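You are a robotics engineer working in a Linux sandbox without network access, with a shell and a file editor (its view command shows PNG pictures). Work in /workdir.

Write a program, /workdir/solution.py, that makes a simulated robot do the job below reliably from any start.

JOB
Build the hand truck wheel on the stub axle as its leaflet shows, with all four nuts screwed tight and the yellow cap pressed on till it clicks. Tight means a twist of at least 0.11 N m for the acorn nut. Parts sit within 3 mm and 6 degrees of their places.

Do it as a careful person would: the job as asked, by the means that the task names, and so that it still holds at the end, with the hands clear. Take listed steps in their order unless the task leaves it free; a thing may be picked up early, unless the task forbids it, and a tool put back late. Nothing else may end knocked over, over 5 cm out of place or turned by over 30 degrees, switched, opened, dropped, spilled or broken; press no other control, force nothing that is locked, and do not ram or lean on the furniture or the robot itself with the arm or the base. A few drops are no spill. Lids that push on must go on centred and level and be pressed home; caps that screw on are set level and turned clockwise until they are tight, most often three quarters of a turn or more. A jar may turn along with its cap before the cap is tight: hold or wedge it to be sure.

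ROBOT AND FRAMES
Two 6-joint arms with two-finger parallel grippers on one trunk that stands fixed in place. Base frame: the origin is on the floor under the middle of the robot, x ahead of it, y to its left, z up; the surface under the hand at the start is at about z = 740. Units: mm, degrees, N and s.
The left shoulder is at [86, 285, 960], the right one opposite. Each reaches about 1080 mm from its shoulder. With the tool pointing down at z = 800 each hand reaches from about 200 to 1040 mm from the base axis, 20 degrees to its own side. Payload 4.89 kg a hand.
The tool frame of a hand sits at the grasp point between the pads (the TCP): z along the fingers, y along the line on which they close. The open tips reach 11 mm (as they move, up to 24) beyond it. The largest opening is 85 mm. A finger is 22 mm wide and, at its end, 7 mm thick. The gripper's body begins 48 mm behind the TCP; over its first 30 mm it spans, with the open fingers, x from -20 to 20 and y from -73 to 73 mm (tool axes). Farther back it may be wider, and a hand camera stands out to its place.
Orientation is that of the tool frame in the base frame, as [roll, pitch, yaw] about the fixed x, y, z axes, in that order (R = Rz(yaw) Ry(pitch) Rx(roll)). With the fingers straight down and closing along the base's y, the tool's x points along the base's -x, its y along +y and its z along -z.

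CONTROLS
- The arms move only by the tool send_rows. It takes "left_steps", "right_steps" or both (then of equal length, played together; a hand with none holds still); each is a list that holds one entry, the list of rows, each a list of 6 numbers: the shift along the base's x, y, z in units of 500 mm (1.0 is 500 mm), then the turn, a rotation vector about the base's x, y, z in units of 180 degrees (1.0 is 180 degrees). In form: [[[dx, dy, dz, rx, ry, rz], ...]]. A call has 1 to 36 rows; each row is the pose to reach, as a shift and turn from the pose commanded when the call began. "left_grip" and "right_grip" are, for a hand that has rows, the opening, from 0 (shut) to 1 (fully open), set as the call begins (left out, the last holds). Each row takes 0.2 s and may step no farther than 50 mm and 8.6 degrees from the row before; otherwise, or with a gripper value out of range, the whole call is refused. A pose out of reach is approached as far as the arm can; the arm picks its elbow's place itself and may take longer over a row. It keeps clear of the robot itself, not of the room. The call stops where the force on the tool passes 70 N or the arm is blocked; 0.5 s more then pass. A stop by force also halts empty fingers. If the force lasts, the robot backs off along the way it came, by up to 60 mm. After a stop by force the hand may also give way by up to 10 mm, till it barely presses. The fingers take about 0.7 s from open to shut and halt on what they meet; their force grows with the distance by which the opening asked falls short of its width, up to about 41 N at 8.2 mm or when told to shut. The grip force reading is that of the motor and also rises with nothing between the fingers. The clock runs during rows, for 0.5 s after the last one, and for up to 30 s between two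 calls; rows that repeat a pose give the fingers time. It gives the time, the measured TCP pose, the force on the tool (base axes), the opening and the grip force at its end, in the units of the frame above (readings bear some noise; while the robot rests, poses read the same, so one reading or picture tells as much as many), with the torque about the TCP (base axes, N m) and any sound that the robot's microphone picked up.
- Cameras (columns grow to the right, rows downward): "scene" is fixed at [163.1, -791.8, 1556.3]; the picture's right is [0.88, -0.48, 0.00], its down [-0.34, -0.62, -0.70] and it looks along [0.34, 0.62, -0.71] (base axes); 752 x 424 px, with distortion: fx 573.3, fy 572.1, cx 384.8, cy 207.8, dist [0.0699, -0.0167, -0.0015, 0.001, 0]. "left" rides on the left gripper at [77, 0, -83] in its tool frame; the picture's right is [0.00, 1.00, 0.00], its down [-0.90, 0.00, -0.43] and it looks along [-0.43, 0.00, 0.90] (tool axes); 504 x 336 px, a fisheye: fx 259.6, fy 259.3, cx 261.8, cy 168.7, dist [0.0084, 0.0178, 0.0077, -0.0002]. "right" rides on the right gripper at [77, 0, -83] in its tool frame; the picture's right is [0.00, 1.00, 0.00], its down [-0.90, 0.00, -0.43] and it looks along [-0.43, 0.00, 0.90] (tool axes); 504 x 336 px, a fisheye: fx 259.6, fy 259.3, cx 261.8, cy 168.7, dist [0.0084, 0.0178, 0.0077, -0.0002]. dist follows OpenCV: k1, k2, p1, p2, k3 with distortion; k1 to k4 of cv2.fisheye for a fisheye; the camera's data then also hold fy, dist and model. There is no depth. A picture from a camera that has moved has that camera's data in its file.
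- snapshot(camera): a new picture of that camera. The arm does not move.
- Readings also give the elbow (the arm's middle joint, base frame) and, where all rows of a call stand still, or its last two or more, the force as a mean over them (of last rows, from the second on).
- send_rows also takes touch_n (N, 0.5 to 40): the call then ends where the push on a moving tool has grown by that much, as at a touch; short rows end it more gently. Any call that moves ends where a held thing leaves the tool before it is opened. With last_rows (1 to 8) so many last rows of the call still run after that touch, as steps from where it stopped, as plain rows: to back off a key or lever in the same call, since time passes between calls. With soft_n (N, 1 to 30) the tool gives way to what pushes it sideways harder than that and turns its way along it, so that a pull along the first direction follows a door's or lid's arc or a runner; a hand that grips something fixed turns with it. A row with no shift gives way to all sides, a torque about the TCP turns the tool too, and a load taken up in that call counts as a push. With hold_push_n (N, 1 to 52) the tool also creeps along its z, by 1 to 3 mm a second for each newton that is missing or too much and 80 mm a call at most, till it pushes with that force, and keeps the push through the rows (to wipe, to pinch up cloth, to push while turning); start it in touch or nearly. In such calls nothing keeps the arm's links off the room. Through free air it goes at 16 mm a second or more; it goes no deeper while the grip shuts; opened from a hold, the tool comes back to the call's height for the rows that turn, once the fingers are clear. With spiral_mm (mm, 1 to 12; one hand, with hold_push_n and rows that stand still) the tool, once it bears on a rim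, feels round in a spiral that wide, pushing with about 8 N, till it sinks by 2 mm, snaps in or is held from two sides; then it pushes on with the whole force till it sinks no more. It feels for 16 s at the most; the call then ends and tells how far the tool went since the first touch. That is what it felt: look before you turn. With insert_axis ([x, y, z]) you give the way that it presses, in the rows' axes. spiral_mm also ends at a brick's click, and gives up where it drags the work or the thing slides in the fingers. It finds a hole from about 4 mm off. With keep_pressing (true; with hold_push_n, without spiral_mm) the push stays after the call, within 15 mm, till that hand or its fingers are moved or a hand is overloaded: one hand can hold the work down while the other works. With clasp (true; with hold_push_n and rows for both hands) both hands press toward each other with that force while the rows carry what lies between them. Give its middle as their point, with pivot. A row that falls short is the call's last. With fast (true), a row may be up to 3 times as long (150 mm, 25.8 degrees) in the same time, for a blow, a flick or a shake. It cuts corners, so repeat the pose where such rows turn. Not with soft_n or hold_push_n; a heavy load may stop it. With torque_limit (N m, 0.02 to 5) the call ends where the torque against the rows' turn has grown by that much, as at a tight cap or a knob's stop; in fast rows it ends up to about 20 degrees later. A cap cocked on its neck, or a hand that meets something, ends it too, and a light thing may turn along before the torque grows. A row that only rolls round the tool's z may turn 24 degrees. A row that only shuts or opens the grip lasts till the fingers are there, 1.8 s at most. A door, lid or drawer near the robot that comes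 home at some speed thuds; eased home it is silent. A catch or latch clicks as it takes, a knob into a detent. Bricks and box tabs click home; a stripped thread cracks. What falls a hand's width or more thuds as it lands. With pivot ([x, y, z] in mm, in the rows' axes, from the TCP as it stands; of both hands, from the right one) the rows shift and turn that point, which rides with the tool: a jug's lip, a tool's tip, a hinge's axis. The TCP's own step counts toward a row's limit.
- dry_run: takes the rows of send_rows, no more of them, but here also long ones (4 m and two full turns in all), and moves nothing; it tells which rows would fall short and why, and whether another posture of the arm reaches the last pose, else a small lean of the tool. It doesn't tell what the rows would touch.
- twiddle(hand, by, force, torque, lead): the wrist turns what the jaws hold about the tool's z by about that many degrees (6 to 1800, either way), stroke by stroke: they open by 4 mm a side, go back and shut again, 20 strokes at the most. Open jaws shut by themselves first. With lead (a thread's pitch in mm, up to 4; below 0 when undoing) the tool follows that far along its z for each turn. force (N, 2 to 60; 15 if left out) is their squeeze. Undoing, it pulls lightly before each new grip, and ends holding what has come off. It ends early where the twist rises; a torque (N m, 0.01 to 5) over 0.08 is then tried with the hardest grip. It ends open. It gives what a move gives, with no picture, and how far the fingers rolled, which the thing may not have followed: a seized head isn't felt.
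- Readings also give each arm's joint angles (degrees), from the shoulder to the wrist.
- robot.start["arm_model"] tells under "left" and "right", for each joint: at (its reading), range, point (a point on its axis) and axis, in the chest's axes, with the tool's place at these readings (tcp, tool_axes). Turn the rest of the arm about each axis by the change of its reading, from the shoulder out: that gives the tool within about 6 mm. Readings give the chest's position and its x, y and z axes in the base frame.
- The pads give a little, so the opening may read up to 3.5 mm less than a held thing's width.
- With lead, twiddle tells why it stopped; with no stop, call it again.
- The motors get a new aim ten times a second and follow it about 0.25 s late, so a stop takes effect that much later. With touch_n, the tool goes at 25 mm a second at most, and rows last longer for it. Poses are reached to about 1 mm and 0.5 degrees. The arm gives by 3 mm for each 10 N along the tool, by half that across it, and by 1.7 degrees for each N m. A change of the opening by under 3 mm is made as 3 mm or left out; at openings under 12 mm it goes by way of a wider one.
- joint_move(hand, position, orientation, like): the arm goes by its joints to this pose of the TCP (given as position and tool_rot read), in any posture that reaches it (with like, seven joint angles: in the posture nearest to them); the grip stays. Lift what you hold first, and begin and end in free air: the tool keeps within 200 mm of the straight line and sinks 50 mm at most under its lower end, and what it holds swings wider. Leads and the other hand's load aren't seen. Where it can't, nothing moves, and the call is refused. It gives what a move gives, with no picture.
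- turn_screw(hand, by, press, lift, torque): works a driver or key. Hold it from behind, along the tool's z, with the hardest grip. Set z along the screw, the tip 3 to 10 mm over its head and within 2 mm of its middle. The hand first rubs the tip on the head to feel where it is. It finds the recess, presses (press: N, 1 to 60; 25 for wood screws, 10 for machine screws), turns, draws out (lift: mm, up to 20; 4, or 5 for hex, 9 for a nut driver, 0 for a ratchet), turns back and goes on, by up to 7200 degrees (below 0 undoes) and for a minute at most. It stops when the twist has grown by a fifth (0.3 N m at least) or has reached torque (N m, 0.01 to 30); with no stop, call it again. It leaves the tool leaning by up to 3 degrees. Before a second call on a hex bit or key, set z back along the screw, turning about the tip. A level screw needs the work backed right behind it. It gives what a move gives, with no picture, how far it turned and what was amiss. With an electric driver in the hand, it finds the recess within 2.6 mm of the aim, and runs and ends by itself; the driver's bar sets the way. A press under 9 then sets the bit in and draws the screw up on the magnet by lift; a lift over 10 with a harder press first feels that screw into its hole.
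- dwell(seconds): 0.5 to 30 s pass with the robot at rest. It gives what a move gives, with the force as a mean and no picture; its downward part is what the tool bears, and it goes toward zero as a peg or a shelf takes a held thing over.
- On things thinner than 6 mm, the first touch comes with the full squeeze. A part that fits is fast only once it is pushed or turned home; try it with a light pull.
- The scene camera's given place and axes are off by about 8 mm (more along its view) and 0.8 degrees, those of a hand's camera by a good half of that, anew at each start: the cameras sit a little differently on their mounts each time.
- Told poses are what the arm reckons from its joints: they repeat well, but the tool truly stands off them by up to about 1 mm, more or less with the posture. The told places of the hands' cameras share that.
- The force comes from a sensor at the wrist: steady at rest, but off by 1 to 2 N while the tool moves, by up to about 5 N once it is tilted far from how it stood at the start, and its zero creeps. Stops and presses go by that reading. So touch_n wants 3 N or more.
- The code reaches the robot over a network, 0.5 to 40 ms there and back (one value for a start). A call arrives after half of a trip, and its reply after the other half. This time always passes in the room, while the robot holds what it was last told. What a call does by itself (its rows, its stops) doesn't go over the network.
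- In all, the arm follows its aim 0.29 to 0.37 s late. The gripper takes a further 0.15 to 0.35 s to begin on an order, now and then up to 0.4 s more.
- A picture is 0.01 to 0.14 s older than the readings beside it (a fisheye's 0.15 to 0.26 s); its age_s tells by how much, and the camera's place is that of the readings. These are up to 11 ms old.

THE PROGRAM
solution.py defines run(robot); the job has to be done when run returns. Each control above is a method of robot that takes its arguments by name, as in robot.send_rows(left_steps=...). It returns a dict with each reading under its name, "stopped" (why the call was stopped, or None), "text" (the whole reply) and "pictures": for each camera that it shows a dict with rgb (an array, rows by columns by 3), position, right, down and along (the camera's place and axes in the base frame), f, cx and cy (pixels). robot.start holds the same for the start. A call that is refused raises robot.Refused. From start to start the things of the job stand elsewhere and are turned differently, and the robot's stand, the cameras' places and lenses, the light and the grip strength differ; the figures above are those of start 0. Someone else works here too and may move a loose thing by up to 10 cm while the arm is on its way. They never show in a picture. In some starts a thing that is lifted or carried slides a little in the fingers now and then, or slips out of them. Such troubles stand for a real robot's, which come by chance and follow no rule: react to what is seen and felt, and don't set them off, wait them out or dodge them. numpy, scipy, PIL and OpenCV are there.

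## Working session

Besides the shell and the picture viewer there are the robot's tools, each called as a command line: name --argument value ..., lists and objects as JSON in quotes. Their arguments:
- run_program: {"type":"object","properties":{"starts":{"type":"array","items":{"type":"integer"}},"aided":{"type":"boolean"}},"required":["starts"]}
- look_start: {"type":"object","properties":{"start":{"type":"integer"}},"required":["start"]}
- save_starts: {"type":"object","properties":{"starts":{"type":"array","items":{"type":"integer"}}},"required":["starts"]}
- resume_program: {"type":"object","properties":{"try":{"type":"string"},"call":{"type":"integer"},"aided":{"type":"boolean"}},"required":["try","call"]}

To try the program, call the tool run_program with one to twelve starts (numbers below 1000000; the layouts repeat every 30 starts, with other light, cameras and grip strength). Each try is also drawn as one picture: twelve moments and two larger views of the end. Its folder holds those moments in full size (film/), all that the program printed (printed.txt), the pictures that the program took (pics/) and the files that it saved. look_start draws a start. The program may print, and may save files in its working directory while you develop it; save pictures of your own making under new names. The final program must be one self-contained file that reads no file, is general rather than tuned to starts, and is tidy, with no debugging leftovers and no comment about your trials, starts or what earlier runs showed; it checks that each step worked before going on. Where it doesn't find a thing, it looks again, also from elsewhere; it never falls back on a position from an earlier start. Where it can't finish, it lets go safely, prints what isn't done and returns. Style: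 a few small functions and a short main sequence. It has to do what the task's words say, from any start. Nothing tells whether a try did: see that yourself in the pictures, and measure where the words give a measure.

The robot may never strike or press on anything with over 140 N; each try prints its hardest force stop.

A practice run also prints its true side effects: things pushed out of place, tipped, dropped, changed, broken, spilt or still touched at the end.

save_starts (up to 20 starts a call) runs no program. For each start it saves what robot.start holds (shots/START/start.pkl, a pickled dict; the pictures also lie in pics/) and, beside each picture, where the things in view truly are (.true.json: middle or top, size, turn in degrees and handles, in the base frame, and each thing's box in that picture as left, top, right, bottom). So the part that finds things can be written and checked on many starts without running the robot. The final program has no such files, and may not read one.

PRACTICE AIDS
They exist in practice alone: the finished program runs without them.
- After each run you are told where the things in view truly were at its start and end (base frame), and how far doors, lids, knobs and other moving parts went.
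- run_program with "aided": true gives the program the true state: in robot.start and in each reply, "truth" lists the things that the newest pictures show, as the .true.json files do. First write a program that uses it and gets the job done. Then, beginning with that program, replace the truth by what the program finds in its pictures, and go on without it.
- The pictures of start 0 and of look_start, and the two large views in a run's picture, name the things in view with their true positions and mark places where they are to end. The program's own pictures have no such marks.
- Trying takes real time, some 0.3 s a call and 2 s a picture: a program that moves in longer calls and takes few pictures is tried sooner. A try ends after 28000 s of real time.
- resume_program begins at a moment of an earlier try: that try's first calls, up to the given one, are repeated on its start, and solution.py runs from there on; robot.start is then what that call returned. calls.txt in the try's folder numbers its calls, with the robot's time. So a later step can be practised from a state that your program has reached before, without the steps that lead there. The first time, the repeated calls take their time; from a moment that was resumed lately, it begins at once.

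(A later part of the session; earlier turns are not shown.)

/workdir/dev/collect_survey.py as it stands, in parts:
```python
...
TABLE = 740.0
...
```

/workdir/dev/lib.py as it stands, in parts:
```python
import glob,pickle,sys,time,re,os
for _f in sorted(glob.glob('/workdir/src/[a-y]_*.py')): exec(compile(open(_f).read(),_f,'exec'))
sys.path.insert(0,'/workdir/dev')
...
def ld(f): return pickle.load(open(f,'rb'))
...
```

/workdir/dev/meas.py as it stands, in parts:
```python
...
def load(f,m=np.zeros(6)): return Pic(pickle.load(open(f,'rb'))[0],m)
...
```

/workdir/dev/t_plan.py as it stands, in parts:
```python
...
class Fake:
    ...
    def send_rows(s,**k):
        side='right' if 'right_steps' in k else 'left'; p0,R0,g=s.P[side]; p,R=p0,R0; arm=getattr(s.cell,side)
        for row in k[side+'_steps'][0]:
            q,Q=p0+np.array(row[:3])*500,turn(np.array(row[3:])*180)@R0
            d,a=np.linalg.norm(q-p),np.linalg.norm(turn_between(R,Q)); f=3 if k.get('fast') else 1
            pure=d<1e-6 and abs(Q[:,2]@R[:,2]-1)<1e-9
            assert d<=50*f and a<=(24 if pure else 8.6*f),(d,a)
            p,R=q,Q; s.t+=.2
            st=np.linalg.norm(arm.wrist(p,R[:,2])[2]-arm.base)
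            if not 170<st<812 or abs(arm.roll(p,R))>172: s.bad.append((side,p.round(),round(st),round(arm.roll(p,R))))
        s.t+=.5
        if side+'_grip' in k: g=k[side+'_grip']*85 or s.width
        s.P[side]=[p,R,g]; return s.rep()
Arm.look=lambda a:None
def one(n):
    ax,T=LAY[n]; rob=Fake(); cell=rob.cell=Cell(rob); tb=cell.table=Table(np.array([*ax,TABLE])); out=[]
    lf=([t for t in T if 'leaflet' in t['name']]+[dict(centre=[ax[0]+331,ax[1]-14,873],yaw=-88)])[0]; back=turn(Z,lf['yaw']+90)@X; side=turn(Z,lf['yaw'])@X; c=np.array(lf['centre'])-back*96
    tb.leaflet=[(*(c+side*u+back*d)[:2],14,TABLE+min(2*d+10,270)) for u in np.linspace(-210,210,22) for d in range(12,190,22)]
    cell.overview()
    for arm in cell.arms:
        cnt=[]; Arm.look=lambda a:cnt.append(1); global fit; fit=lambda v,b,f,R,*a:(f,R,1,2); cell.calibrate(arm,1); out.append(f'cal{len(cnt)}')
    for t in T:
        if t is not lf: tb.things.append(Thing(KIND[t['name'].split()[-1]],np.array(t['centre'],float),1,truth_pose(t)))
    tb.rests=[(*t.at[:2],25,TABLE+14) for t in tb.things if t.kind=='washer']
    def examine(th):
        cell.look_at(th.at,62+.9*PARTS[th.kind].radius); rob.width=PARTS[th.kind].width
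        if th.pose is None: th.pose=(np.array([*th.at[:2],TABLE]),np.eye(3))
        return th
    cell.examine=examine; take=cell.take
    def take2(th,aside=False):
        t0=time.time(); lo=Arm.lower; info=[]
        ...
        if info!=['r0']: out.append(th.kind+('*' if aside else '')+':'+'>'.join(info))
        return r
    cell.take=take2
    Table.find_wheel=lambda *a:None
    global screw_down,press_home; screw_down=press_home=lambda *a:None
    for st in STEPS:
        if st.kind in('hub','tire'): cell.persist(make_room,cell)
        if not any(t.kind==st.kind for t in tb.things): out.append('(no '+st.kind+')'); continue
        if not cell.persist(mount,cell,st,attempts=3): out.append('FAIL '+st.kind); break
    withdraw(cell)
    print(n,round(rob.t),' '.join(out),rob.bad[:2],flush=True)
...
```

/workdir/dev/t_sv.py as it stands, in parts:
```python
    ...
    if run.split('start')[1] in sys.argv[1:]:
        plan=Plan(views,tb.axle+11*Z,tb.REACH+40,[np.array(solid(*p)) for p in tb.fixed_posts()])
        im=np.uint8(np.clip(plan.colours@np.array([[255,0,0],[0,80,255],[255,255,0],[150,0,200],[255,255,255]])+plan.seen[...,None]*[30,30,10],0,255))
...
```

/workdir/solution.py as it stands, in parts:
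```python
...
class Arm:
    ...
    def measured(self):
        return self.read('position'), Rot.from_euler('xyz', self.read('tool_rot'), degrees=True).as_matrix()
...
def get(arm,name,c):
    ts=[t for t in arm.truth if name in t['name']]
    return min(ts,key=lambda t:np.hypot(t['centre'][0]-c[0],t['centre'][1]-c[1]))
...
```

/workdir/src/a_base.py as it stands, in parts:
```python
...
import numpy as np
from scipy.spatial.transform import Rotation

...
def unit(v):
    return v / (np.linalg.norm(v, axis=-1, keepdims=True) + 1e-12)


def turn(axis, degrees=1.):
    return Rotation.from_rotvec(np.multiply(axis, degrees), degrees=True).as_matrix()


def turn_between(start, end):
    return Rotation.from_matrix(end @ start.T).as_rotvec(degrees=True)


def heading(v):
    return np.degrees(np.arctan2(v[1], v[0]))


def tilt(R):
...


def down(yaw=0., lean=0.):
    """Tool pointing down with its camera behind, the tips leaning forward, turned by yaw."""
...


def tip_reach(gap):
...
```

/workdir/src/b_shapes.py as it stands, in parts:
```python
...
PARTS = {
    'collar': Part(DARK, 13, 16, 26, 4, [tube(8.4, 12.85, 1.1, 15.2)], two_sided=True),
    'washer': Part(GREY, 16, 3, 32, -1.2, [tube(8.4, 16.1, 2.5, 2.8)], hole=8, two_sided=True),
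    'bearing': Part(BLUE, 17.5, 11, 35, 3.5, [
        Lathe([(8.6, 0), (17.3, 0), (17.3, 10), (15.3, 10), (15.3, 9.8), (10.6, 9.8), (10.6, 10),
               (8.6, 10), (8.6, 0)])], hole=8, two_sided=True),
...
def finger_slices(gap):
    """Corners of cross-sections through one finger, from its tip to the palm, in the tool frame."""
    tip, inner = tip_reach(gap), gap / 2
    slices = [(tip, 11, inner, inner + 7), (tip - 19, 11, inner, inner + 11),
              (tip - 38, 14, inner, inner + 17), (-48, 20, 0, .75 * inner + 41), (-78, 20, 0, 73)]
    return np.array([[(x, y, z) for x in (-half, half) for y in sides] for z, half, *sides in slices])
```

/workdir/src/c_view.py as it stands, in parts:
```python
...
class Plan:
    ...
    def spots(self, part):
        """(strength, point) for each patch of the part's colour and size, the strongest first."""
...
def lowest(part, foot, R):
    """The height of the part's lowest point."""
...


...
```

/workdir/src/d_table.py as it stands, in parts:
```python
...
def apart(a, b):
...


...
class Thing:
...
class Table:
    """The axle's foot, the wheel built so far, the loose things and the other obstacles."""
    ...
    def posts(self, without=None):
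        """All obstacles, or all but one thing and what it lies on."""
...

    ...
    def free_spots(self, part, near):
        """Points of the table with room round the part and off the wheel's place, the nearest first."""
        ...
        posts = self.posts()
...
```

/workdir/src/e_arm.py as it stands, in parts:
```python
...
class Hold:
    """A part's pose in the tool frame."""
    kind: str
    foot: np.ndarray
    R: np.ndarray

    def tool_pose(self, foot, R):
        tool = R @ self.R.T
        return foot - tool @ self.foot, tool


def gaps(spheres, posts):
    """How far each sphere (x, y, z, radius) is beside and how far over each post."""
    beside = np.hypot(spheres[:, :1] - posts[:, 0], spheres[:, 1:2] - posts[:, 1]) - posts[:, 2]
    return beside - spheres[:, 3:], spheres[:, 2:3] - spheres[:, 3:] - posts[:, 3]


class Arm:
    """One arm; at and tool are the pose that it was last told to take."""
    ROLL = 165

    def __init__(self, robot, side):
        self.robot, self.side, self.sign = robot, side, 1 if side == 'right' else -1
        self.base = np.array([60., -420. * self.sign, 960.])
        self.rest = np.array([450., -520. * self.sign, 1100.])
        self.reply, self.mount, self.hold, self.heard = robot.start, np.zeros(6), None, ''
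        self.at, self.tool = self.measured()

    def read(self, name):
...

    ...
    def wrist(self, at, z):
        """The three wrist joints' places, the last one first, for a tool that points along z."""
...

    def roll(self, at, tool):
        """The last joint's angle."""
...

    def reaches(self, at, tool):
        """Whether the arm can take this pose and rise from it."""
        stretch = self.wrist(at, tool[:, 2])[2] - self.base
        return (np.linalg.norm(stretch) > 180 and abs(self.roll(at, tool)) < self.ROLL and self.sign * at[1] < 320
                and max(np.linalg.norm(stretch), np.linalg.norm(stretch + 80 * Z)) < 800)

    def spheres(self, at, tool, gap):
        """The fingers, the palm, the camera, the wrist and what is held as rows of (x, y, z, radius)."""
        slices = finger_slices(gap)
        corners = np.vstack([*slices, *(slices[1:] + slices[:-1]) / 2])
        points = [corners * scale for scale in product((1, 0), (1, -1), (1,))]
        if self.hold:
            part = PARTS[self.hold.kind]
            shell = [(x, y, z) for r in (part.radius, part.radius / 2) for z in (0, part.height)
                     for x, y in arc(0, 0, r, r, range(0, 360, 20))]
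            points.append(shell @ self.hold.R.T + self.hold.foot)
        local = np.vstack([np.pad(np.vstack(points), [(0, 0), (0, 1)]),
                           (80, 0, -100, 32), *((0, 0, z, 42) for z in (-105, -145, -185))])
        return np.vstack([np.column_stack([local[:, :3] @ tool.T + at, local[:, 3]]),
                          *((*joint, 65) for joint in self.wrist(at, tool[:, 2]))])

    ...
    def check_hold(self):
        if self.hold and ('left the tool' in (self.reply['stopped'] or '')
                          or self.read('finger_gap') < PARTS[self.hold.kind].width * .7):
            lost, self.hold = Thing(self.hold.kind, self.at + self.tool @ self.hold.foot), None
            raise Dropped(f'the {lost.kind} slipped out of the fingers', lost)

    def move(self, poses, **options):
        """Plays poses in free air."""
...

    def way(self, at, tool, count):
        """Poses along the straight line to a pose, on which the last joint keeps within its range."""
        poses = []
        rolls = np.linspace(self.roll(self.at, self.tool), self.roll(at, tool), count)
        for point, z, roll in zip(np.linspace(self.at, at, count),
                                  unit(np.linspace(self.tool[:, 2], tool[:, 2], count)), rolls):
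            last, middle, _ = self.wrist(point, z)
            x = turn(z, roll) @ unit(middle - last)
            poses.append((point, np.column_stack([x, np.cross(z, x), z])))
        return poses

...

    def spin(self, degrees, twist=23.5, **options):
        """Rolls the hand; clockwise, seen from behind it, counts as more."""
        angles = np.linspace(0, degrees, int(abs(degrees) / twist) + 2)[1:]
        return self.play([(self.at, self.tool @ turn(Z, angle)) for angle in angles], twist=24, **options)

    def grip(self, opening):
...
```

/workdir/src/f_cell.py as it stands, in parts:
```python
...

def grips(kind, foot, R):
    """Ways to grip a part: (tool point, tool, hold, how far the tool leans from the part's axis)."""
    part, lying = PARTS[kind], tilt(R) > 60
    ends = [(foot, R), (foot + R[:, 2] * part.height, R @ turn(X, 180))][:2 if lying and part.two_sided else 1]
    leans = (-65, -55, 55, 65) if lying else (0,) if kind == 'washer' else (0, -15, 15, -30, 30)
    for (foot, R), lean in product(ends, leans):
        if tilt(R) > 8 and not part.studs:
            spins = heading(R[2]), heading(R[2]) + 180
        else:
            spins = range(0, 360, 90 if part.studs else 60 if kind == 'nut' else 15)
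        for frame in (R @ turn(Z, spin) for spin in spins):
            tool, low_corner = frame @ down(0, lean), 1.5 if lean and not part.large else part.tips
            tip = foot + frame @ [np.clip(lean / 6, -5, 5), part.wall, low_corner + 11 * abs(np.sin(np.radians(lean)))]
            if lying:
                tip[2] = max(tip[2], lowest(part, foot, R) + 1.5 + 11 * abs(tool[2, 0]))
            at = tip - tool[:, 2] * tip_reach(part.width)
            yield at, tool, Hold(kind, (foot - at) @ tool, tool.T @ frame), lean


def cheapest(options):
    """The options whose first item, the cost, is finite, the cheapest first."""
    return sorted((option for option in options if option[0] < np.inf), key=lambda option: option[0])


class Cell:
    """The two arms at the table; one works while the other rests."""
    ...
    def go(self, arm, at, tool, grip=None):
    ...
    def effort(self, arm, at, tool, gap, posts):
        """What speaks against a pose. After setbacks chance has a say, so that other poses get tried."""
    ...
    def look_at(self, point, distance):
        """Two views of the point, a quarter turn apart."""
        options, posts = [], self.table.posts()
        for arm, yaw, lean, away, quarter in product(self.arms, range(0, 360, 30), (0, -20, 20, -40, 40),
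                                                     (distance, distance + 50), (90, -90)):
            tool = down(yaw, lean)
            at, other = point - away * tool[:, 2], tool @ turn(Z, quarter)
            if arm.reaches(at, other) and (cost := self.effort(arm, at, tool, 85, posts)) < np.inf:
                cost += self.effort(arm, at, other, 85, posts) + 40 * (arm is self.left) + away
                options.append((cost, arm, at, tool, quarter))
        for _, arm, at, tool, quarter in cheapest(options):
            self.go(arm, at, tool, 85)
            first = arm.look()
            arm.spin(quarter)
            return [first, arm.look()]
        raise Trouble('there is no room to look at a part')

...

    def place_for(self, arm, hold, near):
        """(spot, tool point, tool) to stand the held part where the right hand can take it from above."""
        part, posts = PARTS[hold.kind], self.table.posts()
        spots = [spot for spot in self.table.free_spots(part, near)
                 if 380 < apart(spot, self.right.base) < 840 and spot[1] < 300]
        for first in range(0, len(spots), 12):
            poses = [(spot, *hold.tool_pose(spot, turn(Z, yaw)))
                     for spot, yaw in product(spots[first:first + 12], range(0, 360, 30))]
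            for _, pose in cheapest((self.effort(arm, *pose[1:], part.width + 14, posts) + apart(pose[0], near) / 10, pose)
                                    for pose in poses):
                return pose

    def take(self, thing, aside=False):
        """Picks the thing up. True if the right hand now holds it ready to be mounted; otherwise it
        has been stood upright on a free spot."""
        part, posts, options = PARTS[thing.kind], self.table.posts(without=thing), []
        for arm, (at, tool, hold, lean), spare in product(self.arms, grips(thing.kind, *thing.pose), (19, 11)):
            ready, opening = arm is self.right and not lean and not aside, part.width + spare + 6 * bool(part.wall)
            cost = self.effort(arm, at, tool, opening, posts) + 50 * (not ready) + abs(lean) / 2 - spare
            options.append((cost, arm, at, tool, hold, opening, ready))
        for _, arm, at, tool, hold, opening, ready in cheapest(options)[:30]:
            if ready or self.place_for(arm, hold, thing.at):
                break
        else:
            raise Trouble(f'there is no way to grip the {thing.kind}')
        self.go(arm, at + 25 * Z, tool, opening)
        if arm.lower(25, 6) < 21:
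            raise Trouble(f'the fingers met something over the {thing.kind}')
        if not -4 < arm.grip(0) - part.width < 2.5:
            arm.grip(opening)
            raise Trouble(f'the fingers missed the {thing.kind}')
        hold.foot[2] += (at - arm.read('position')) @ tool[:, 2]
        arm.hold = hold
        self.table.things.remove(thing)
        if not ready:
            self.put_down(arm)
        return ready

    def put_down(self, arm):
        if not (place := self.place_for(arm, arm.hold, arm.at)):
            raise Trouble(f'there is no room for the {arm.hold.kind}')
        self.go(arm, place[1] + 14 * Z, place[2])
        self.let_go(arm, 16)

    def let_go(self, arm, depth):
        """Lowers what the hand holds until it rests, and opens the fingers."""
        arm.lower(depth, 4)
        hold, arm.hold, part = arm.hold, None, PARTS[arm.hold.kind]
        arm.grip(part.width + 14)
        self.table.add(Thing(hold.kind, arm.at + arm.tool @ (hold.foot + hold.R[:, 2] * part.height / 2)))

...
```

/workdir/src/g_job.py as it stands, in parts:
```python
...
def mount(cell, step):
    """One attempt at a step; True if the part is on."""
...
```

```bash
cd /workdir; export OMP_NUM_THREADS=1 OPENBLAS_NUM_THREADS=1; python3 - <<'E'
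import pickle
s=pickle.load(open('/workdir/shots/0/start.pkl','rb'))
print([ (j['at'],j['range']) for j in s['arm_model']['right']['joints']] if 'joints' in s['arm_model']['right'] else s['arm_model']['right'])
print({k:v for k,v in s.items() if 'allow' in k})
s=open('src/f_cell.py').read()
a=s.index('def grips('); b=s.index('def cheapest')
s=s[:a]+'''def grip_at(kind, foot, frame, lean, height, floor=-np.inf, **more):
    """(tool point, tool, hold) for fingers that close along the frame's y and lean from its z, the
    low corner of their tips at a height over the foot and not under the floor."""
    part, tool = PARTS[kind], frame @ down(0, lean)
    slack = (kind != 'washer') * np.array([np.clip(lean / 6, -5, 5), 0, 11 * abs(np.sin(np.radians(lean)))])
    tip = foot + frame @ (slack + [0, part.wall, height])
    tip[2] = max(tip[2], floor + 11 * abs(tool[2, 0]))
    at = tip - tool[:, 2] * tip_reach(part.width)
    return at, tool, Hold(kind, (foot - at) @ tool, tool.T @ frame, **more)


def grips(kind, foot, R):
    """Ways to grip a part as (detour, tool point, tool, hold); no detour means straight along its axis."""
    part, floor = PARTS[kind], lowest(PARTS[kind], foot, R)
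    if tilt(R) < 60:
        spins = range(0, 360, 90 if part.studs else 60 if kind == 'nut' else 15)
        if tilt(R) > 8 and not part.studs:
            spins = heading(R[2]), heading(R[2]) + 180
        for spin, lean in product(spins, (0, -15, 15, -30, 30)):
            height = min(part.tips, 1.5) if lean and not part.large else part.tips
            yield abs(lean) / 2, *grip_at(kind, foot, R @ turn(Z, spin), lean, height)
    elif tilt(R) < 120:
        top = foot + R[:, 2] * part.height
        for (end, frame), lean in product([(foot, R), (top, R @ turn(X, 180))][:1 + part.two_sided], (-65, -55)):
            yield 1, *grip_at(kind, end, frame @ turn(Z, heading(frame[2])), lean, 1.5, floor + 1.5)
        # Where it cannot be stood up from here, it is laid down elsewhere with its foot pointing away.
        under = np.array([*(foot + top)[:2] / 2, floor])
        for spin, lean in product((0, 180), (0, -15, 15, -30, 30)):
            frame = turn(Z, heading(foot - top) + spin)
            yield 60, *grip_at(kind, under, frame, lean, 1.5, yaws=range(spin - 60, spin + 61, 30))


'''+s[b:]
s=s.replace("""            poses = [(spot, *hold.tool_pose(spot, turn(Z, yaw)))
                     for spot, yaw in product(spots[first:first + 12], range(0, 360, 30))]
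""","""            poses = [(spot, *hold.tool_pose(spot, turn(Z, yaw))) for spot, yaw in product(spots[first:first + 12], hold.yaws)]
""")
s=s.replace("""        for arm, (at, tool, hold, lean), spare in product(self.arms, grips(thing.kind, *thing.pose), (19, 11)):
            ready, opening = arm is self.right and not lean and not aside, part.width + spare + 6 * bool(part.wall)
            cost = self.effort(arm, at, tool, opening, posts) + 50 * (not ready) + abs(lean) / 2 - spare
""","""        for arm, (detour, at, tool, hold), spare in product(self.arms, grips(thing.kind, *thing.pose), (19, 11)):
            ready, opening = arm is self.right and not detour and not aside, part.width + spare + 6 * bool(part.wall)
            cost = self.effort(arm, at, tool, opening, posts) + 50 * (not ready) + detour - spare
""")
s=s.replace("""            if arm.reaches(at, other) and (cost := self.effort(arm, at, tool, 85, posts)) < np.inf:
                cost += self.effort(arm, at, other, 85, posts) + 40 * (arm is self.left) + away
                options.append((cost, arm, at, tool, quarter))
""","""            if arm.reaches(at, tool) and abs(arm.roll(at, tool) + quarter) < arm.ROLL:
                cost = self.effort(arm, at, tool, 85, posts) + self.effort(arm, at, other, 85, posts)
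                options.append((cost + 40 * (arm is self.left) + away, arm, at, tool, quarter))
""").replace("range(0, 360, 30), (0, -20, 20, -40, 40),","range(0, 360, 45), (0, -20, 20, -40, 40),")
open('src/f_cell.py','w').write(s)
s=open('src/e_arm.py').read()
s=s.replace('''    """A part's pose in the tool frame."""
    kind: str
    foot: np.ndarray
    R: np.ndarray
''','''    """A part's pose in the tool frame, and the yaws at which it may be put down."""
    kind: str
    foot: np.ndarray
    R: np.ndarray
    yaws: range = range(0, 360, 30)
''')
s=s.replace('''    beside = np.hypot(spheres[:, :1] - posts[:, 0], spheres[:, 1:2] - posts[:, 1]) - posts[:, 2]
''','''    posts = posts[np.hypot(*(posts[:, :2] - spheres[0, :2]).T) < 450]
    beside = np.hypot(spheres[:, :1] - posts[:, 0], spheres[:, 1:2] - posts[:, 1]) - posts[:, 2]
''') if 0 else s.replace('''    beside = np.hypot(spheres[:, :1] - posts[:, 0], spheres[:, 1:2] - posts[:, 1]) - posts[:, 2]
    return beside - spheres[:, 3:], spheres''','''    beside = cdist(spheres[:, :2], posts[:, :2]) - posts[:, 2]
    return beside - spheres[:, 3:], spheres''')
open('src/e_arm.py','w').write(s)
s=open('src/a_base.py').read()
s=s.replace("from scipy.spatial.transform","from scipy.spatial.distance import cdist\nfrom scipy.spatial.transform")
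open('src/a_base.py','w').write(s)
E
sed -i "s/^Arm.look=lambda a:None/Arm.look=lambda a:None\n_print=print\ndef print(*a,**k):\n    if k: _print(*a,**k)\nlet_go0=Cell.let_go\ndef let_go(c,arm,d):\n    h=arm.hold; let_go0(c,arm,d)\n    if len(h.yaws)<12:\n        th=c.table.things[0]; F=arm.tool@h.R@turn(Z,-h.yaws[2]); R=F@turn(Y,-90); th.at[2]=747.5; th.pose=(th.at-R[:,2]*11.5,R)\nCell.let_go=let_go/" dev/t_plan.py
sed -i "s/attempts=3/attempts=4/" dev/t_plan.py
(python3 dev/t_plan.py 1 4 9 10 17 18 19 8 > out/p1.txt 2>&1 &) ; time python3 dev/t_plan.py 22 23 24 25 26 28 29 27 > out/p2.txt 2>&1; sleep 10; cat out/p1.txt out/p2.txt | cut -c1-330
```

```text
{'at': [15.35, 6.89, 0.0, 94.89, 101.79, 89.99, 15.33], 'range': [[-170.0, 170.0], [-95.0, 112.0], [0.0, 0.0], [2.0, 164.0], [-66.0, 273.0], [-170.0, 170.0], [-175.0, 175.0]], 'point': [[60.0, -420.0, 0.0], [23.5, -286.9, 0.0], [23.5, -286.9, 0.0], [107.3, -399.8, 421.9], [477.4, -298.2, 341.9], [443.8, -175.7, 341.9], [540.2, -149.3, 241.9]], 'axis': [[0.0, 0.0, 1.0], [-0.2646, 0.9643, 0.0], [0.0, 0.0, 0.0], [-0.2646, 0.9643, 0.0], [0.2646, -0.9643, 0.0], [-0.9643, -0.2646, -0.0001], [0.0001, 0.0001, -1.0]], 'slides': [False, False, False, False, False, False, False], 'tcp': [540.2, -149.2, 99.8], 'tool_axes': [[-1.0, -0.0002, -0.0001], [-0.0002, 1.0, 0.0001], [0.0001, 0.0001, -1.0]]}
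{}
1 431 cal5 cal5 nut*:r0>r0 nut*:l25>l65 sleeve:r0!4 nut:r25>r65 nut:r25>r65 nut:l25>l65 []
4 463 cal5 cal5 nut*:r0>r0 cap*:r0>r0 nut:r25>r65 nut:r0>r0 nut:r25>r65 nut:r25>r65 nut:l15>l15 nut:r25>r65 []
9 459 cal5 cal5 nut*:r25>r65 nut:l25>l65 nut:l0>l0 nut:r25>r65 nut:l25>l65 cap:r30>r30 []
10 451 cal5 cal5 nut:r25>r65 nut:l25>l65 nut:r25>r65 nut:l0>l0 nut:r25>r65 cap:r15!3>r15 [('right', array([ 951., -360., 1017.]), 841, -104), ('right', array([ 951., -360., 1017.]), 841, -104)]
17 320 cal5 cal5 nut*:r25>r65 nut:l25>l65 FAIL nut []
18 435 cal5 cal5 nut:r25>r65 nut:l25>l65 nut:r30!-2>r30 nut:r25>r65 nut:l25>l65 []
19 414 cal5 cal5 nut:r25>r65 nut:l0>l0 nut:r25>r65 nut:r25>r65 nut:l25>l65 FAIL washer []
8 429 cal5 cal5 nut*:r0>r0 nut:r25>r65 nut:l25>l65 nut:r25>r65 nut:l25>l65 []

22 466 cal5 cal6 cap*:r0>r0 nut:l25>l65 nut:l25>l65 nut:l0>l0 nut:r25>r65 nut:l25>l65 []
23 318 cal5 cal5 nut:r25>r65 nut:l0>l0 nut:r0>r0 nut:r0>r0 nut:r0>r0 FAIL nut []
24 396 cal5 cal5 cap*:r0>r0 nut:r25>r65 nut:r25>r65 nut:r25>r65 nut:r25>r65 FAIL washer []
25 431 cal5 cal6 nut:r25>r65 nut:r25>r65 nut:l25>l65 nut:l0>l0 nut:r25>r65 []
26 427 cal5 cal5 nut:r15>r15 nut:r25>r65 nut:r25>r65 nut:r25>r65 nut:l25>l65 []
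28 431 cal5 cal5 nut*:r0>r0 cap*:r0>r0 nut:r25>r65 nut:r25>r65 nut:r25>r65 nut:l25>l65 []
29 406 cal5 cal5 nut*:l25>l65 nut:r25>r65 nut:l25>l65 nut:l0>l0 nut:r0>r0 nut:r0>r0 nut:r0>r0 FAIL nut []
27 305 cal5 cal5 nut*:r25>r65 nut:r0>r0 nut:r0>r0 nut:r0>r0 nut:r0>r0 FAIL nut []
real	2m47.353s
user	2m7.930s
sys	0m32.451s
```

```bash
cd /workdir; export OMP_NUM_THREADS=1 OPENBLAS_NUM_THREADS=1; python3 - <<'E'
s=open('src/e_arm.py').read()
s=s.replace('''    """A part's pose in the tool frame, and the yaws at which it may be put down."""
    kind: str
    foot: np.ndarray
    R: np.ndarray
    yaws: range = range(0, 360, 30)
''','''    """A part's pose in the tool frame, and the yaw and lean of the next grip if it is put down."""
    kind: str
    foot: np.ndarray
    R: np.ndarray
    next_grip: tuple = (0, 0)
''')
a=s.index('    def way('); b=s.index('    def spin(')
s=s[:a]+'''    def way(self, corner, at, tool, count):
        """Poses by way of a corner to a pose, such that the last joint keeps within its range."""
        stops, poses = np.array([self.at, corner, at]), []
        gone = np.cumsum([0, *np.linalg.norm(np.diff(stops, axis=0), axis=1) + 1e-6])
        rolls = np.linspace(self.roll(self.at, self.tool), self.roll(at, tool), count)
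        for t, roll in zip(np.linspace(0, 1, count), rolls):
            point = np.array([np.interp(t * gone[-1], gone, values) for values in stops.T])
            z = unit(self.tool[:, 2] * (1 - t) + tool[:, 2] * t)
            last, middle, _ = self.wrist(point, z)
            x = turn(z, roll) @ unit(middle - last)
            poses.append((point, np.column_stack([x, np.cross(z, x), z])))
        return poses

    def route(self, corner, at, tool, gap, posts, floor, step, twist):
        """That way, raised over the floor and the posts, and what it costs."""
        rough = self.way(corner, at, tool, 9)
        rows = max(max(np.linalg.norm(q - p) / step, np.linalg.norm(turn_between(R, S)) / twist)
                   for (p, R), (q, S) in zip(rough, rough[1:]))
        way, heights = self.way(corner, at, tool, int(rows * 8.4) + 2), []
        for point, R in way:
            spheres = self.spheres(point, R, gap)
            beside, over = gaps(spheres, posts)
            heights.append(point[2] + max((15 - over[beside < 25]).max(initial=0),
                                          floor - (spheres[:, 2] - spheres[:, 3]).min()))
        poses = [(np.array([*point[:2], max(heights[max(i - 1, 0):i + 2])]), R) for i, (point, R) in enumerate(way)]
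        length = np.linalg.norm(np.diff([self.at, *(point for point, _ in poses), at], axis=0), axis=1).sum()
        return length + 1000 * sum(not self.reaches(*pose, rise=-5) for pose in poses), poses

    def travel(self, at, tool, posts=np.zeros((0, 4)), floor=TABLE, grip=None):
        """Goes up, across and down to a pose, straight or round a corner on the robot's side."""
        pace = dict(step=35, twist=8.3) if self.hold else dict(step=50, twist=20)
        near, far = sorted([self.at, at], key=lambda point: point[0])
        gap = max(self.read('finger_gap'), grip or 0)
        _, poses = min((self.route(corner, at, tool, gap, posts, floor, **pace)
                        for corner in (near, np.array([near[0], *far[1:]]))), key=lambda route: route[0])
        if grip is not None and poses[0][0][2] > self.at[2] + 5:
            self.move(poses[:1])
        self.move([poses[0], *poses, poses[-1], (at, tool)], grip=grip, fast=not self.hold, **pace)

'''+s[b:]
a=s.index('    def reaches('); b=s.index('    def spheres(')
s=s[:a]+'''    def reaches(self, at, tool, rise=80):
        """Whether the arm can take this pose and rise from it."""
        stretch = self.wrist(at, tool[:, 2])[2] - self.base
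        return (np.linalg.norm(stretch) > 180 and np.linalg.norm(stretch + rise * Z * (stretch[2] > -40)) < 802
                and abs(self.roll(at, tool)) < self.ROLL and self.sign * at[1] < 320)

'''+s[b:]
s=s.replace("rise=-5","rise=0").replace("ROLL = 165","ROLL = 168")
open('src/e_arm.py','w').write(s)
s=open('src/f_cell.py').read()
s=s.replace("floor=-np.inf, **more):","floor=-np.inf, next_grip=(0, 0)):").replace("tool.T @ frame, **more)","tool.T @ frame, next_grip)")
s=s.replace("yaws=range(spin - 60, spin + 61, 30))","next_grip=(spin, 25))").replace("it is laid down elsewhere with its foot pointing away.","it is first laid down elsewhere.")
a=s.index('    def place_for('); b=s.index('    def take(')
s=s[:a]+'''    def place_for(self, arm, hold, near):
        """A tool pose that sets the held part on a free spot where the right hand gets at it well."""
        part, posts = PARTS[hold.kind], self.table.posts()
        spots = [spot for spot in self.table.free_spots(part, near) if 380 < apart(spot, self.right.base) < 840]
        for first in range(0, len(spots), 12):
            options = []
            for spot, yaw in product(spots[first:first + 12], range(0, 360, 30)):
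                at, tool = hold.tool_pose(spot, turn(Z, yaw))
                if (cost := self.effort(arm, at + 5 * Z, tool, part.width + 14, posts)) < np.inf:
                    again = grip_at(hold.kind, spot, turn(Z, yaw + hold.next_grip[0]), hold.next_grip[1], max(part.tips, 2))
                    cost += self.effort(self.right, *again[:2], part.width + 40, posts)
                    options.append((cost + apart(spot, near) / 10, at, tool))
            if options := cheapest(options):
                return options[0][1:]

'''+s[b:]
s=s.replace("self.go(arm, place[1] + 14 * Z, place[2])","self.go(arm, place[0] + 14 * Z, place[1])")
open('src/f_cell.py','w').write(s)
E
sed -i "s/if len(h.yaws)<12:/if h.next_grip[1]:/; s/turn(Z,-h.yaws\[2\])/turn(Z,h.next_grip[0])/" dev/t_plan.py
(python3 dev/t_plan.py 10 17 19 1 > out/p1.txt 2>&1 &) ; time python3 dev/t_plan.py 23 24 29 27 > out/p2.txt 2>&1; sleep 10; cat out/p1.txt out/p2.txt | cut -c1-330; python3 -c "
import pickle
a,T=pickle.load(open('out/layouts.pkl','rb'))[17]; print(a,[(t['centre'],t['yaw']) for t in T if 'nut' in t['name']])"
```

```text
10 235 cal5 cal5 FAIL nut []
17 235 cal5 cal5 FAIL nut []
19 240 cal5 cal5 FAIL nut []
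1 320 cal5 cal5 nut*:r0>r0 nut*:l25>l65 sleeve:r0!4 nut:r0>r0 FAIL nut []
23 238 cal5 cal5 FAIL nut []
24 254 cal6 cal5 cap*:r0>r0 FAIL nut []
29 283 cal5 cal5 nut*:l25>l65 FAIL nut []
27 237 cal5 cal5 FAIL nut []
[ 715 -100] [([911.0, 130.0, 747.0], -89.0), ([982.0, 176.0, 747.0], 125.0), ([864.0, -43.0, 747.0], -27.0), ([761.0, 400.0, 747.0], 30.0)]
real	2m7.288s
user	1m39.257s
sys	0m25.208s
```

```bash
cd /workdir; export OMP_NUM_THREADS=1 OPENBLAS_NUM_THREADS=1; python3 - <<'E'
s=open('src/e_arm.py').read()
s=s.replace("def spheres(self, at, tool, gap):","def spheres(self, at, tool, gap, hold=None):").replace("""        if self.hold:
            part = PARTS[self.hold.kind]
""","""        if hold:
            part = PARTS[hold.kind]
""").replace("shell @ self.hold.R.T + self.hold.foot","shell @ hold.R.T + hold.foot").replace("spheres = self.spheres(point, R, gap)","spheres = self.spheres(point, R, gap, self.hold)")
open('src/e_arm.py','w').write(s)
E
(python3 dev/t_plan.py 10 17 19 1 > out/p1.txt 2>&1 &) ; time python3 dev/t_plan.py 23 24 29 27 > out/p2.txt 2>&1; sleep 10; cat out/p1.txt out/p2.txt | cut -c1-330
```

```text
10 453 cal5 cal5 nut:r25>r65 nut:l25>l65 nut:r25>r65 nut:l0>l0 nut:r25>r65 cap:r15!3>r15 [('right', array([ 951., -360., 1017.]), 841, -104), ('right', array([ 951., -360., 1017.]), 841, -104)]
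17 321 cal5 cal5 nut*:r25>r65 nut:l25>l65 FAIL nut []
19 440 cal5 cal5 nut:r25>r65 nut:r15>r15 nut:r25>r65 nut:r25>r65 nut:l25>l65 washer:r19>r30 []
1 458 cal5 cal5 nut*:r0>r0 nut*:l25>l65 sleeve:r0!4 nut:r0>r0 nut:r25>r65 nut:r25>r65 nut:l25>l65 []
23 388 cal5 cal5 nut:r25>r65 nut:l0>l0 nut:r25>r65 nut:l25>l65 FAIL nut []
24 425 cal6 cal5 cap*:r0>r0 nut:r25>r65 nut:r25>r65 nut:r25>r65 nut:r25>r65 washer:r49 []
29 441 cal5 cal5 nut*:l25>l65 nut:r25>r65 nut:l25>l65 nut:l0>l0 nut:r25>r65 FAIL cap []
27 428 cal5 cal5 nut*:r25>r65 nut:r0>r0 nut:r25>r65 nut:l25>l65 nut:l25>l65 []
real	1m1.826s
user	0m50.351s
sys	0m9.615s
```

```bash
cd /workdir; export OMP_NUM_THREADS=1 OPENBLAS_NUM_THREADS=1; python3 -c "
import pickle
L=pickle.load(open('out/layouts.pkl','rb'))
for n in (10,23,29):
  a,T=L[n]; print(n,a,[(t['name'][-4:],t['centre'],t['yaw']) for t in T if t['name'][-3:] in('nut','cap','let')])"; sed -i "s/    if k: _print(\*a,\*\*k)/    if k or os.environ.get('V'): _print(*a,**k)/" dev/t_plan.py; V=1 python3 dev/t_plan.py 23 29 17| cut -c1-200
```

```text
10 [ 665 -100] [(' nut', [725.0, 207.0, 747.0], -46.0), (' nut', [729.0, 267.0, 747.0], -155.0), (' nut', [536.0, 276.0, 747.0], -63.0), (' nut', [696.0, 328.0, 747.0], 97.0), (' cap', [951.0, -356.0, 751.0], 35.0)]
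23 [565 -50] [(' nut', [601.0, 338.0, 747.0], 50.0), (' nut', [895.0, 245.0, 747.0], -68.0), (' nut', [281.0, 179.0, 747.0], 175.0), (' nut', [721.0, 282.0, 747.0], 97.0), (' cap', [579.0, -264.0, 751.0], 52.0), ('flet', [882.0, -24.0, 873.0], -95.0)]
29 [ 615 -150] [(' nut', [858.0, 213.0, 747.0], 47.0), (' nut', [808.0, 235.0, 747.0], -109.0), (' nut', [647.0, 26.0, 747.0], 128.0), (' nut', [565.0, 253.0, 747.0], -121.0), (' cap', [922.0, -376.0, 751.0], -162.0)]
there is no way to grip the nut
there is no way to grip the nut
there is no way to grip the nut
there is no way to grip the nut
23 388 cal5 cal5 nut:r25>r65 nut:l0>l0 nut:r25>r65 nut:l25>l65 FAIL nut []
there is no way to grip the cap
there is no way to grip the cap
there is no way to grip the cap
there is no way to grip the cap
29 441 cal5 cal5 nut*:l25>l65 nut:r25>r65 nut:l25>l65 nut:l0>l0 nut:r25>r65 FAIL cap []
there is no way to grip the nut
there is no way to grip the nut
there is no way to grip the nut
there is no way to grip the nut
17 321 cal5 cal5 nut*:r25>r65 nut:l25>l65 FAIL nut []
```

```bash
cd /workdir; export OMP_NUM_THREADS=1 OPENBLAS_NUM_THREADS=1; python3 - <<'E'
s=open('src/e_arm.py').read()
s=s.replace('''    """A part's pose in the tool frame, and the yaw and lean of the next grip if it is put down."""
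    kind: str
''','''    """A part's width and pose in the hand, and the yaw and lean of the next grip if it is put down."""
    kind: str
    width: float
''').replace("self.read('finger_gap') < PARTS[self.hold.kind].width * .7","self.read('finger_gap') < self.hold.width * .7")
open('src/e_arm.py','w').write(s)
s=open('src/f_cell.py').read()
a=s.index('def grip_at('); b=s.index('def grips(')
s=s[:a]+'''def grip_at(kind, foot, frame, lean, height, floor=-np.inf, spin=None):
    """(tool point, tool, hold) for fingers that close along the frame's y and lean from its z, the
    low corner of their tips at a height over the foot and not under the floor. With a spin, the
    frame is that far from the way that the part's foot points as it lies."""
    part, tool = PARTS[kind], frame @ down(0, lean)
    width = part.height if spin in (90, 270) else part.width
    slack = (kind != 'washer') * np.array([np.clip(lean / 6, -5, 5), 0, 11 * abs(np.sin(np.radians(lean)))])
    tip = foot + frame @ (slack + [0, part.wall, height])
    tip[2] = max(tip[2], floor + 11 * abs(tool[2, 0]))
    at = tip - tool[:, 2] * tip_reach(width)
    return at, tool, Hold(kind, width, (foot - at) @ tool, tool.T @ frame, (0, 0) if spin is None else (-spin, 25))


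'''+s[b:]
s=s.replace("""        for spin, lean in product((0, 180), (0, -15, 15, -30, 30)):
            frame = turn(Z, heading(foot - top) + spin)
            yield 60, *grip_at(kind, under, frame, lean, 1.5, next_grip=(spin, 25))
""","""        for spin, lean in product((0, 90, 180, 270), (0, -15, 15, -30, 30)):
            frame = turn(Z, heading(foot - top) + spin)
            yield 60 + spin % 180 / 3, *grip_at(kind, under, frame, lean, 1.5, spin=spin)
""")
s=s.replace("tool, part.width + 14, posts)","tool, hold.width + 14, posts)").replace("not aside, part.width + spare","not aside, hold.width + spare").replace("arm.grip(0) - part.width <","arm.grip(0) - hold.width <").replace("arm.grip(part.width + 14)","arm.grip(hold.width + 14)")
open('src/f_cell.py','w').write(s)
s=open('src/b_shapes.py').read()
s=s.replace("(-78, 20, 0, 73)]","(-78, 20, 0, 63 + inner / 4)]")
open('src/b_shapes.py','w').write(s)
s=open('dev/t_plan.py').read()
s=s.replace("    lf=([t","""    T=T+[t for f in glob.glob(f'runs/*_start{n}/sv_right_90_0.pkl') for t in ld(f)[1]['truth'] if 'leaflet' in t['name']][:1]
    lf=([t""").replace("if t is not lf:","if 'leaflet' not in t['name']:").replace("rob.width=PARTS[th.kind].width","pass").replace("or s.width","or sys._getframe(3).f_locals['hold'].width")
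open('dev/t_plan.py','w').write(s)
E
(python3 dev/t_plan.py 10 17 9 > out/p1.txt 2>&1 &) ; time python3 dev/t_plan.py 23 29 4 > out/p2.txt 2>&1; sleep 10; cat out/p1.txt out/p2.txt | cut -c1-330
```

```text
10 440 cal5 cal5 nut:r25>r65 nut:l25>l65 nut:r25>r65 nut:l0>l0 nut:r25>r65 []
17 461 cal5 cal5 nut*:r25>r65 nut:l25>l65 nut:l30>l30 nut:r25>r65 nut:l25>l65 cap:r30>r30 []
9 459 cal5 cal5 nut*:r25>r65 nut:l25>l65 nut:l0>l0 nut:r25>r65 nut:l25>l65 cap:r15>r15 []
23 462 cal5 cal5 nut:r25>r65 nut:l0>l0 nut:r25>r65 nut:l25>l65 nut:l15>l15 nut:r25>r65 []
29 441 cal5 cal5 nut*:l25>l65 nut:r25>r65 nut:l25>l65 nut:l0>l0 nut:r25>r65 FAIL cap []
4 462 cal6 cal5 nut*:r0>r0 cap*:r0>r0 nut:r25>r65 nut:r0>r0 nut:r25>r65 nut:r25>r65 nut:l15>l15 nut:r25>r65 []
real	0m49.745s
user	0m41.195s
sys	0m7.915s
```

```bash
cd /workdir; df -h . | tail -1; du -sh runs; ls runs/013_start1/pics | head -6; cat > dev/footer.py <<'E'


# ================================================================ dev only
import pickle, time, sys, traceback, base64
np.set_printoptions(suppress=True, precision=2, linewidth=250)
RESUME = None
KIND = {'plate': 'rim', **{k: k for k in PARTS}}
def say(*a):
    with open('log.txt', 'a') as f: print(*a, file=f)
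def print(*a): say('!!!', *a); sys.stdout.write(f'[{Spy.t:.0f}] ' + ' '.join(map(str, a)) + '\n')
class Spy:
    t, n, truth, looks, states = 0, 0, None, [], {}
    def __init__(s, robot): s.robot, s.start, s.Refused = robot, robot.start, robot.Refused
    def send_rows(s, **k):
        r = s.robot.send_rows(**k); Spy.n += 1; Spy.t = r['t']; side = 'right' if 'right_steps' in k else 'left'
        g = lambda n: np.array(r[f'{side}_{n}'])
        who = [f.name for f in traceback.extract_stack()[-5:-1] if f.name not in ('play', 'move', 'wrapped')]
        o = {a.replace(side + '_', ''): (round(b * 85) if 'grip' in a else b) for a, b in k.items() if 'steps' not in a and b is not False}
        extra = [l for l in r['text'].split('\n') if 'reach' in l or 'spiral' in l or 'felt' in l or ('hold_push_n' in k and ':' not in l)]
        say(f"  {Spy.n} t{r['t']:.0f} {side[0]} {'.'.join(who[-2:])} {len(k[side + '_steps'][0])} {o or ''} p{g('position')} F{g('contact_force')} Tz{g('wrist_torque')[2]} gap{g('finger_gap')}",
            (r['stopped'] or '')[:75], r.get('heard') or '', extra or '')
        if 'spiral_mm' in k: say('   SPIRAL', r['text'].split('\n')[-3:])
        return r
    def snapshot(s, **k):
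        r = s.robot.snapshot(**k); Spy.n += 1; Spy.truth = r.get('truth'); return r
def true_of(kind, at):
    ts = [t for t in Spy.truth or [] if KIND.get(t['name'].split()[-1]) == kind]
    return min(ts, key=lambda t: np.linalg.norm(t['centre'] - at)) if ts else None
def versus(kind, foot, R):
    c = foot + R[:, 2] * PARTS[kind].height / 2; t = true_of(kind, c)
    return f"{kind} c{c} tilt {tilt(R):.1f} yaw {heading(R[:, 0]):.1f} dir {heading(-R[:, 2]):.0f}" + (f" | err {c - t['centre']} true tilt {t['tilt']} yaw {t['yaw']}" if t else '')
_look = Arm.look
def look(arm):
    v = _look(arm); who = [f.name for f in traceback.extract_stack()[-4:-1]]
    v.n = Spy.n; Spy.looks.append(dict(n=Spy.n, who=who, side=arm.side, pose=arm.measured(), gap=arm.read('finger_gap'), mount=arm.mount.copy(), truth=Spy.truth,
                                       picture={k: x for k, x in v.picture.items() if k != 'rgb'}))
    pickle.dump(Spy.looks, open('looks.pkl', 'wb')); return v
Arm.look = look
_fit = fit
def fit(views, bodies, foot, R, *a):
    r = _fit(views, bodies, foot, R, *a); who = sys._getframe(1).f_code.co_name
    if who != 'measure':
        kind = next((k for k, p in PARTS.items() if p.bodies is bodies), None)
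        say(f' FIT {who} #{views[-1].n} moved {r[0] - foot} turned {turn_between(R, r[1])} len {r[2]:.0f} sharp {r[3]:.2f}', versus(kind, *r[:2]) if kind else (r[0], round(heading(r[1][:, 0]), 1), views[0].mount if bodies is STAND else (t := true_of('hub', r[0])) and (t['centre'], t['yaw'] % 90)))
    return r
fit.__name__ = 'fit'
_measure = measure
def measure(views, part, middle):
    r = _measure(views, part, middle); kind = next(k for k, p in PARTS.items() if p is part)
    say(f' MEASURE #{views[-1].n} merit {r[0]:.1f} sharp {r[1]:.2f}', versus(kind, *r[2:])); return r
_examine = Cell.examine
def examine(cell, thing):
    say(f'EXAMINE {thing.kind} {thing.at} {thing.strength:.2f}'); return _examine(cell, thing)
Cell.examine = examine
_take = Cell.take
def take(cell, thing, aside=False):
    say(f'TAKE {thing.kind} {thing.at} aside={aside}'); return _take(cell, thing, aside)
Cell.take = take
_screw = screw_down
def screw_down(*a):
    r = _screw(*a); say('SCREWED', r); return r
_persist = Cell.persist
def persist(cell, action, *a, **k):
    tb = cell.table
    if tb:
        say(f'==== {action.__name__} {a[1:]} call {Spy.n} t{Spy.t:.0f}', ' '.join(f'{t.kind}{t.at[:2].round()}{t.strength:.2f}' for t in tb.things))
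        Spy.states[Spy.n] = dict(axle=tb.axle, wheel=tb.wheel, wheel_yaw=tb.wheel_yaw, leaflet=tb.leaflet, rests=tb.rests, done=len(tb.mounted),
            things=[(t.kind, t.at, t.strength) for t in tb.things], arms=[(x.mount.copy(), x.at, x.tool) for x in cell.arms], busy=cell.busy.side, n=Spy.n)
        pickle.dump(Spy.states, open('states.pkl', 'wb'))
    if RESUME and action.__name__ == 'survey':
        s = pickle.loads(base64.b64decode(RESUME)); tb = cell.table = Table(s['axle']); Spy.n = s['n']
        tb.wheel, tb.wheel_yaw, tb.leaflet, tb.rests, tb.mounted = s['wheel'], s['wheel_yaw'], s['leaflet'], s['rests'], STEPS[:s['done']]
        tb.things = [Thing(*t) for t in s['things']]; cell.busy = getattr(cell, s['busy'])
        for x, (m, at, tool) in zip(cell.arms, s['arms']): x.mount[:], x.at, x.tool = m, at, tool
        return True
    if action.__name__ == 'mount' and a[1] in tb.mounted: return True
    if action.__name__ == 'make_room' and RESUME and len(tb.mounted) > 6: return True
    if action.__name__ == 'mount' and STEPS.index(a[1]) >= STOP: return False
    return _persist(cell, action, *a, **k)
Cell.persist = persist
STOP = 99
_run = run
def run(robot):
    try: _run(Spy(robot))
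    except Exception: say(traceback.format_exc()); raise
E
cat > dev/build.py <<'E'
# build.py [final] [resume RUN CALL] [stop N] [extra FILE]
import sys,glob,pickle,base64
a=sys.argv[1:]
s=''.join(open(f).read() for f in sorted(glob.glob('/workdir/src/[a-y]_*.py')))
if 'final' not in a:
    f=open('/workdir/dev/footer.py').read()
    if 'resume' in a:
        i=a.index('resume'); st=pickle.load(open(a[i+1]+'/states.pkl','rb'))[int(a[i+2])]
        f=f.replace('RESUME = None','RESUME = '+repr(base64.b64encode(pickle.dumps(st))))
    if 'stop' in a: f=f.replace('STOP = 99','STOP = '+a[a.index('stop')+1])
    if 'extra' in a: f+=open(a[a.index('extra')+1]).read()
    s+=f
open('/workdir/solution.py','w').write(s); compile(s,'s','exec'); print(len(s.split('\n')),'lines')
E
python3 dev/build.py stop 8; python3 dev/t_sv.py 2>&1 | tail -28 | cut -c1-200
```

```text
/dev/vda        252G  2.3G   79G   3% /
768M	runs
000_left.json
000_left.png
000_right.json
000_right.png
000_scene.json
000_scene.png
1197 lines
Traceback (most recent call last):
  File "/workdir/dev/t_sv.py", line 9, in <module>
    tb=Table(CAL[run,'axle','right']); t0=time.time(); tb.find_leaflet(mid); tb.note(views,tb.axle,tb.REACH); dt=time.time()-t0
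                                                                             ~~~~~~~^^^^^^^^^^^^^^^^^^^^^^^^
TypeError: Table.note() missing 1 required positional argument: 'large'
```

```bash
cd /workdir; wc -l src/*; sed -i 's/tb.note(views,tb.axle,tb.REACH)/tb.note(views,tb.axle,tb.REACH,True); tb.note(views,tb.axle,tb.REACH,False)/; s/np.array(solid(\*p))/corners_of(p)/' dev/t_sv.py; python3 dev/t_sv.py 2>&1 | tail -28 | cut -c1-200; python3 dev/build.py stop 9
```

```text
   53 src/a_base.py
  138 src/b_shapes.py
  227 src/c_view.py
  124 src/d_table.py
  173 src/e_arm.py
  260 src/f_cell.py
  136 src/g_job.py
 1111 total
012_start19 3.0s leaflet [-79.   3.] 422 0.3 15 []
012_start2 3.5s leaflet [-79.   6.] 423 -0.3 15 []
012_start27 3.1s leaflet [-81.   3.] 422 -0.5 15 []
012_start8 3.3s leaflet [-81.   6.] 423 -0.3 15 []
013_start1 3.3s leaflet [-82.   2.] 420 0.1 15 []
013_start10 3.3s leaflet [-77.   9.] 422 -0.4 15 []
013_start11 3.1s leaflet [-80.   4.] 422 -1.5 20 []
013_start12 3.0s leaflet [-82.  -2.] 420 -0.4 14 []
013_start13 3.1s leaflet [-83.   4.] 422 0.0 14 []
013_start24 3.1s leaflet [-81.   0.] 420 0.0 14 []
013_start3 3.0s leaflet [-79.  -4.] 424 -0.4 14 []
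013_start4 3.0s leaflet [-80.  -0.] 420 0.1 15 []
013_start5 2.8s leaflet [-79.   3.] 422 0.1 15 []
013_start6 3.0s leaflet [-81.   7.] 422 0.6 17 ['rim:/1', 'nut:TTfT/4']
013_start7 2.9s leaflet [-80.  -0.] 422 0.7 16 []
013_start9 3.0s leaflet [-82.   1.] 420 -0.1 16 ['bearing:T/2', 'nut:fTTTf/4']
collar 16 [0.67 0.77 0.91 0.94] false 16 [0.27 0.49 0.55] err [2.47 7.91]
washer 32 [0.34 0.51 0.71 0.82] false 1 [0.29 0.29 0.29] err [3.82 8.65]
bearing 31 [0.36 0.38 0.49 0.65] false 0  err [1.94 9.53]
hub 16 [0.59 0.83 0.9  0.94] false 1 [0.82 0.82 0.82] err [2.21 5.12]
sleeve 16 [0.6  0.61 0.73 0.88] false 0  err [2.1 6.8]
tire 16 [0.63 0.89 0.94 0.96] false 0  err [ 5.08 13.07]
rim 15 [0.86 0.9  0.94 0.95] false 0  err [2.03 5.31]
nut 62 [0.54 0.63 0.84 0.96] false 7 [0.28 0.82 0.89] err [2.7  7.34]
cap 16 [0.79 0.87 0.94 0.98] false 0  err [2.61 6.82]
1197 lines
```

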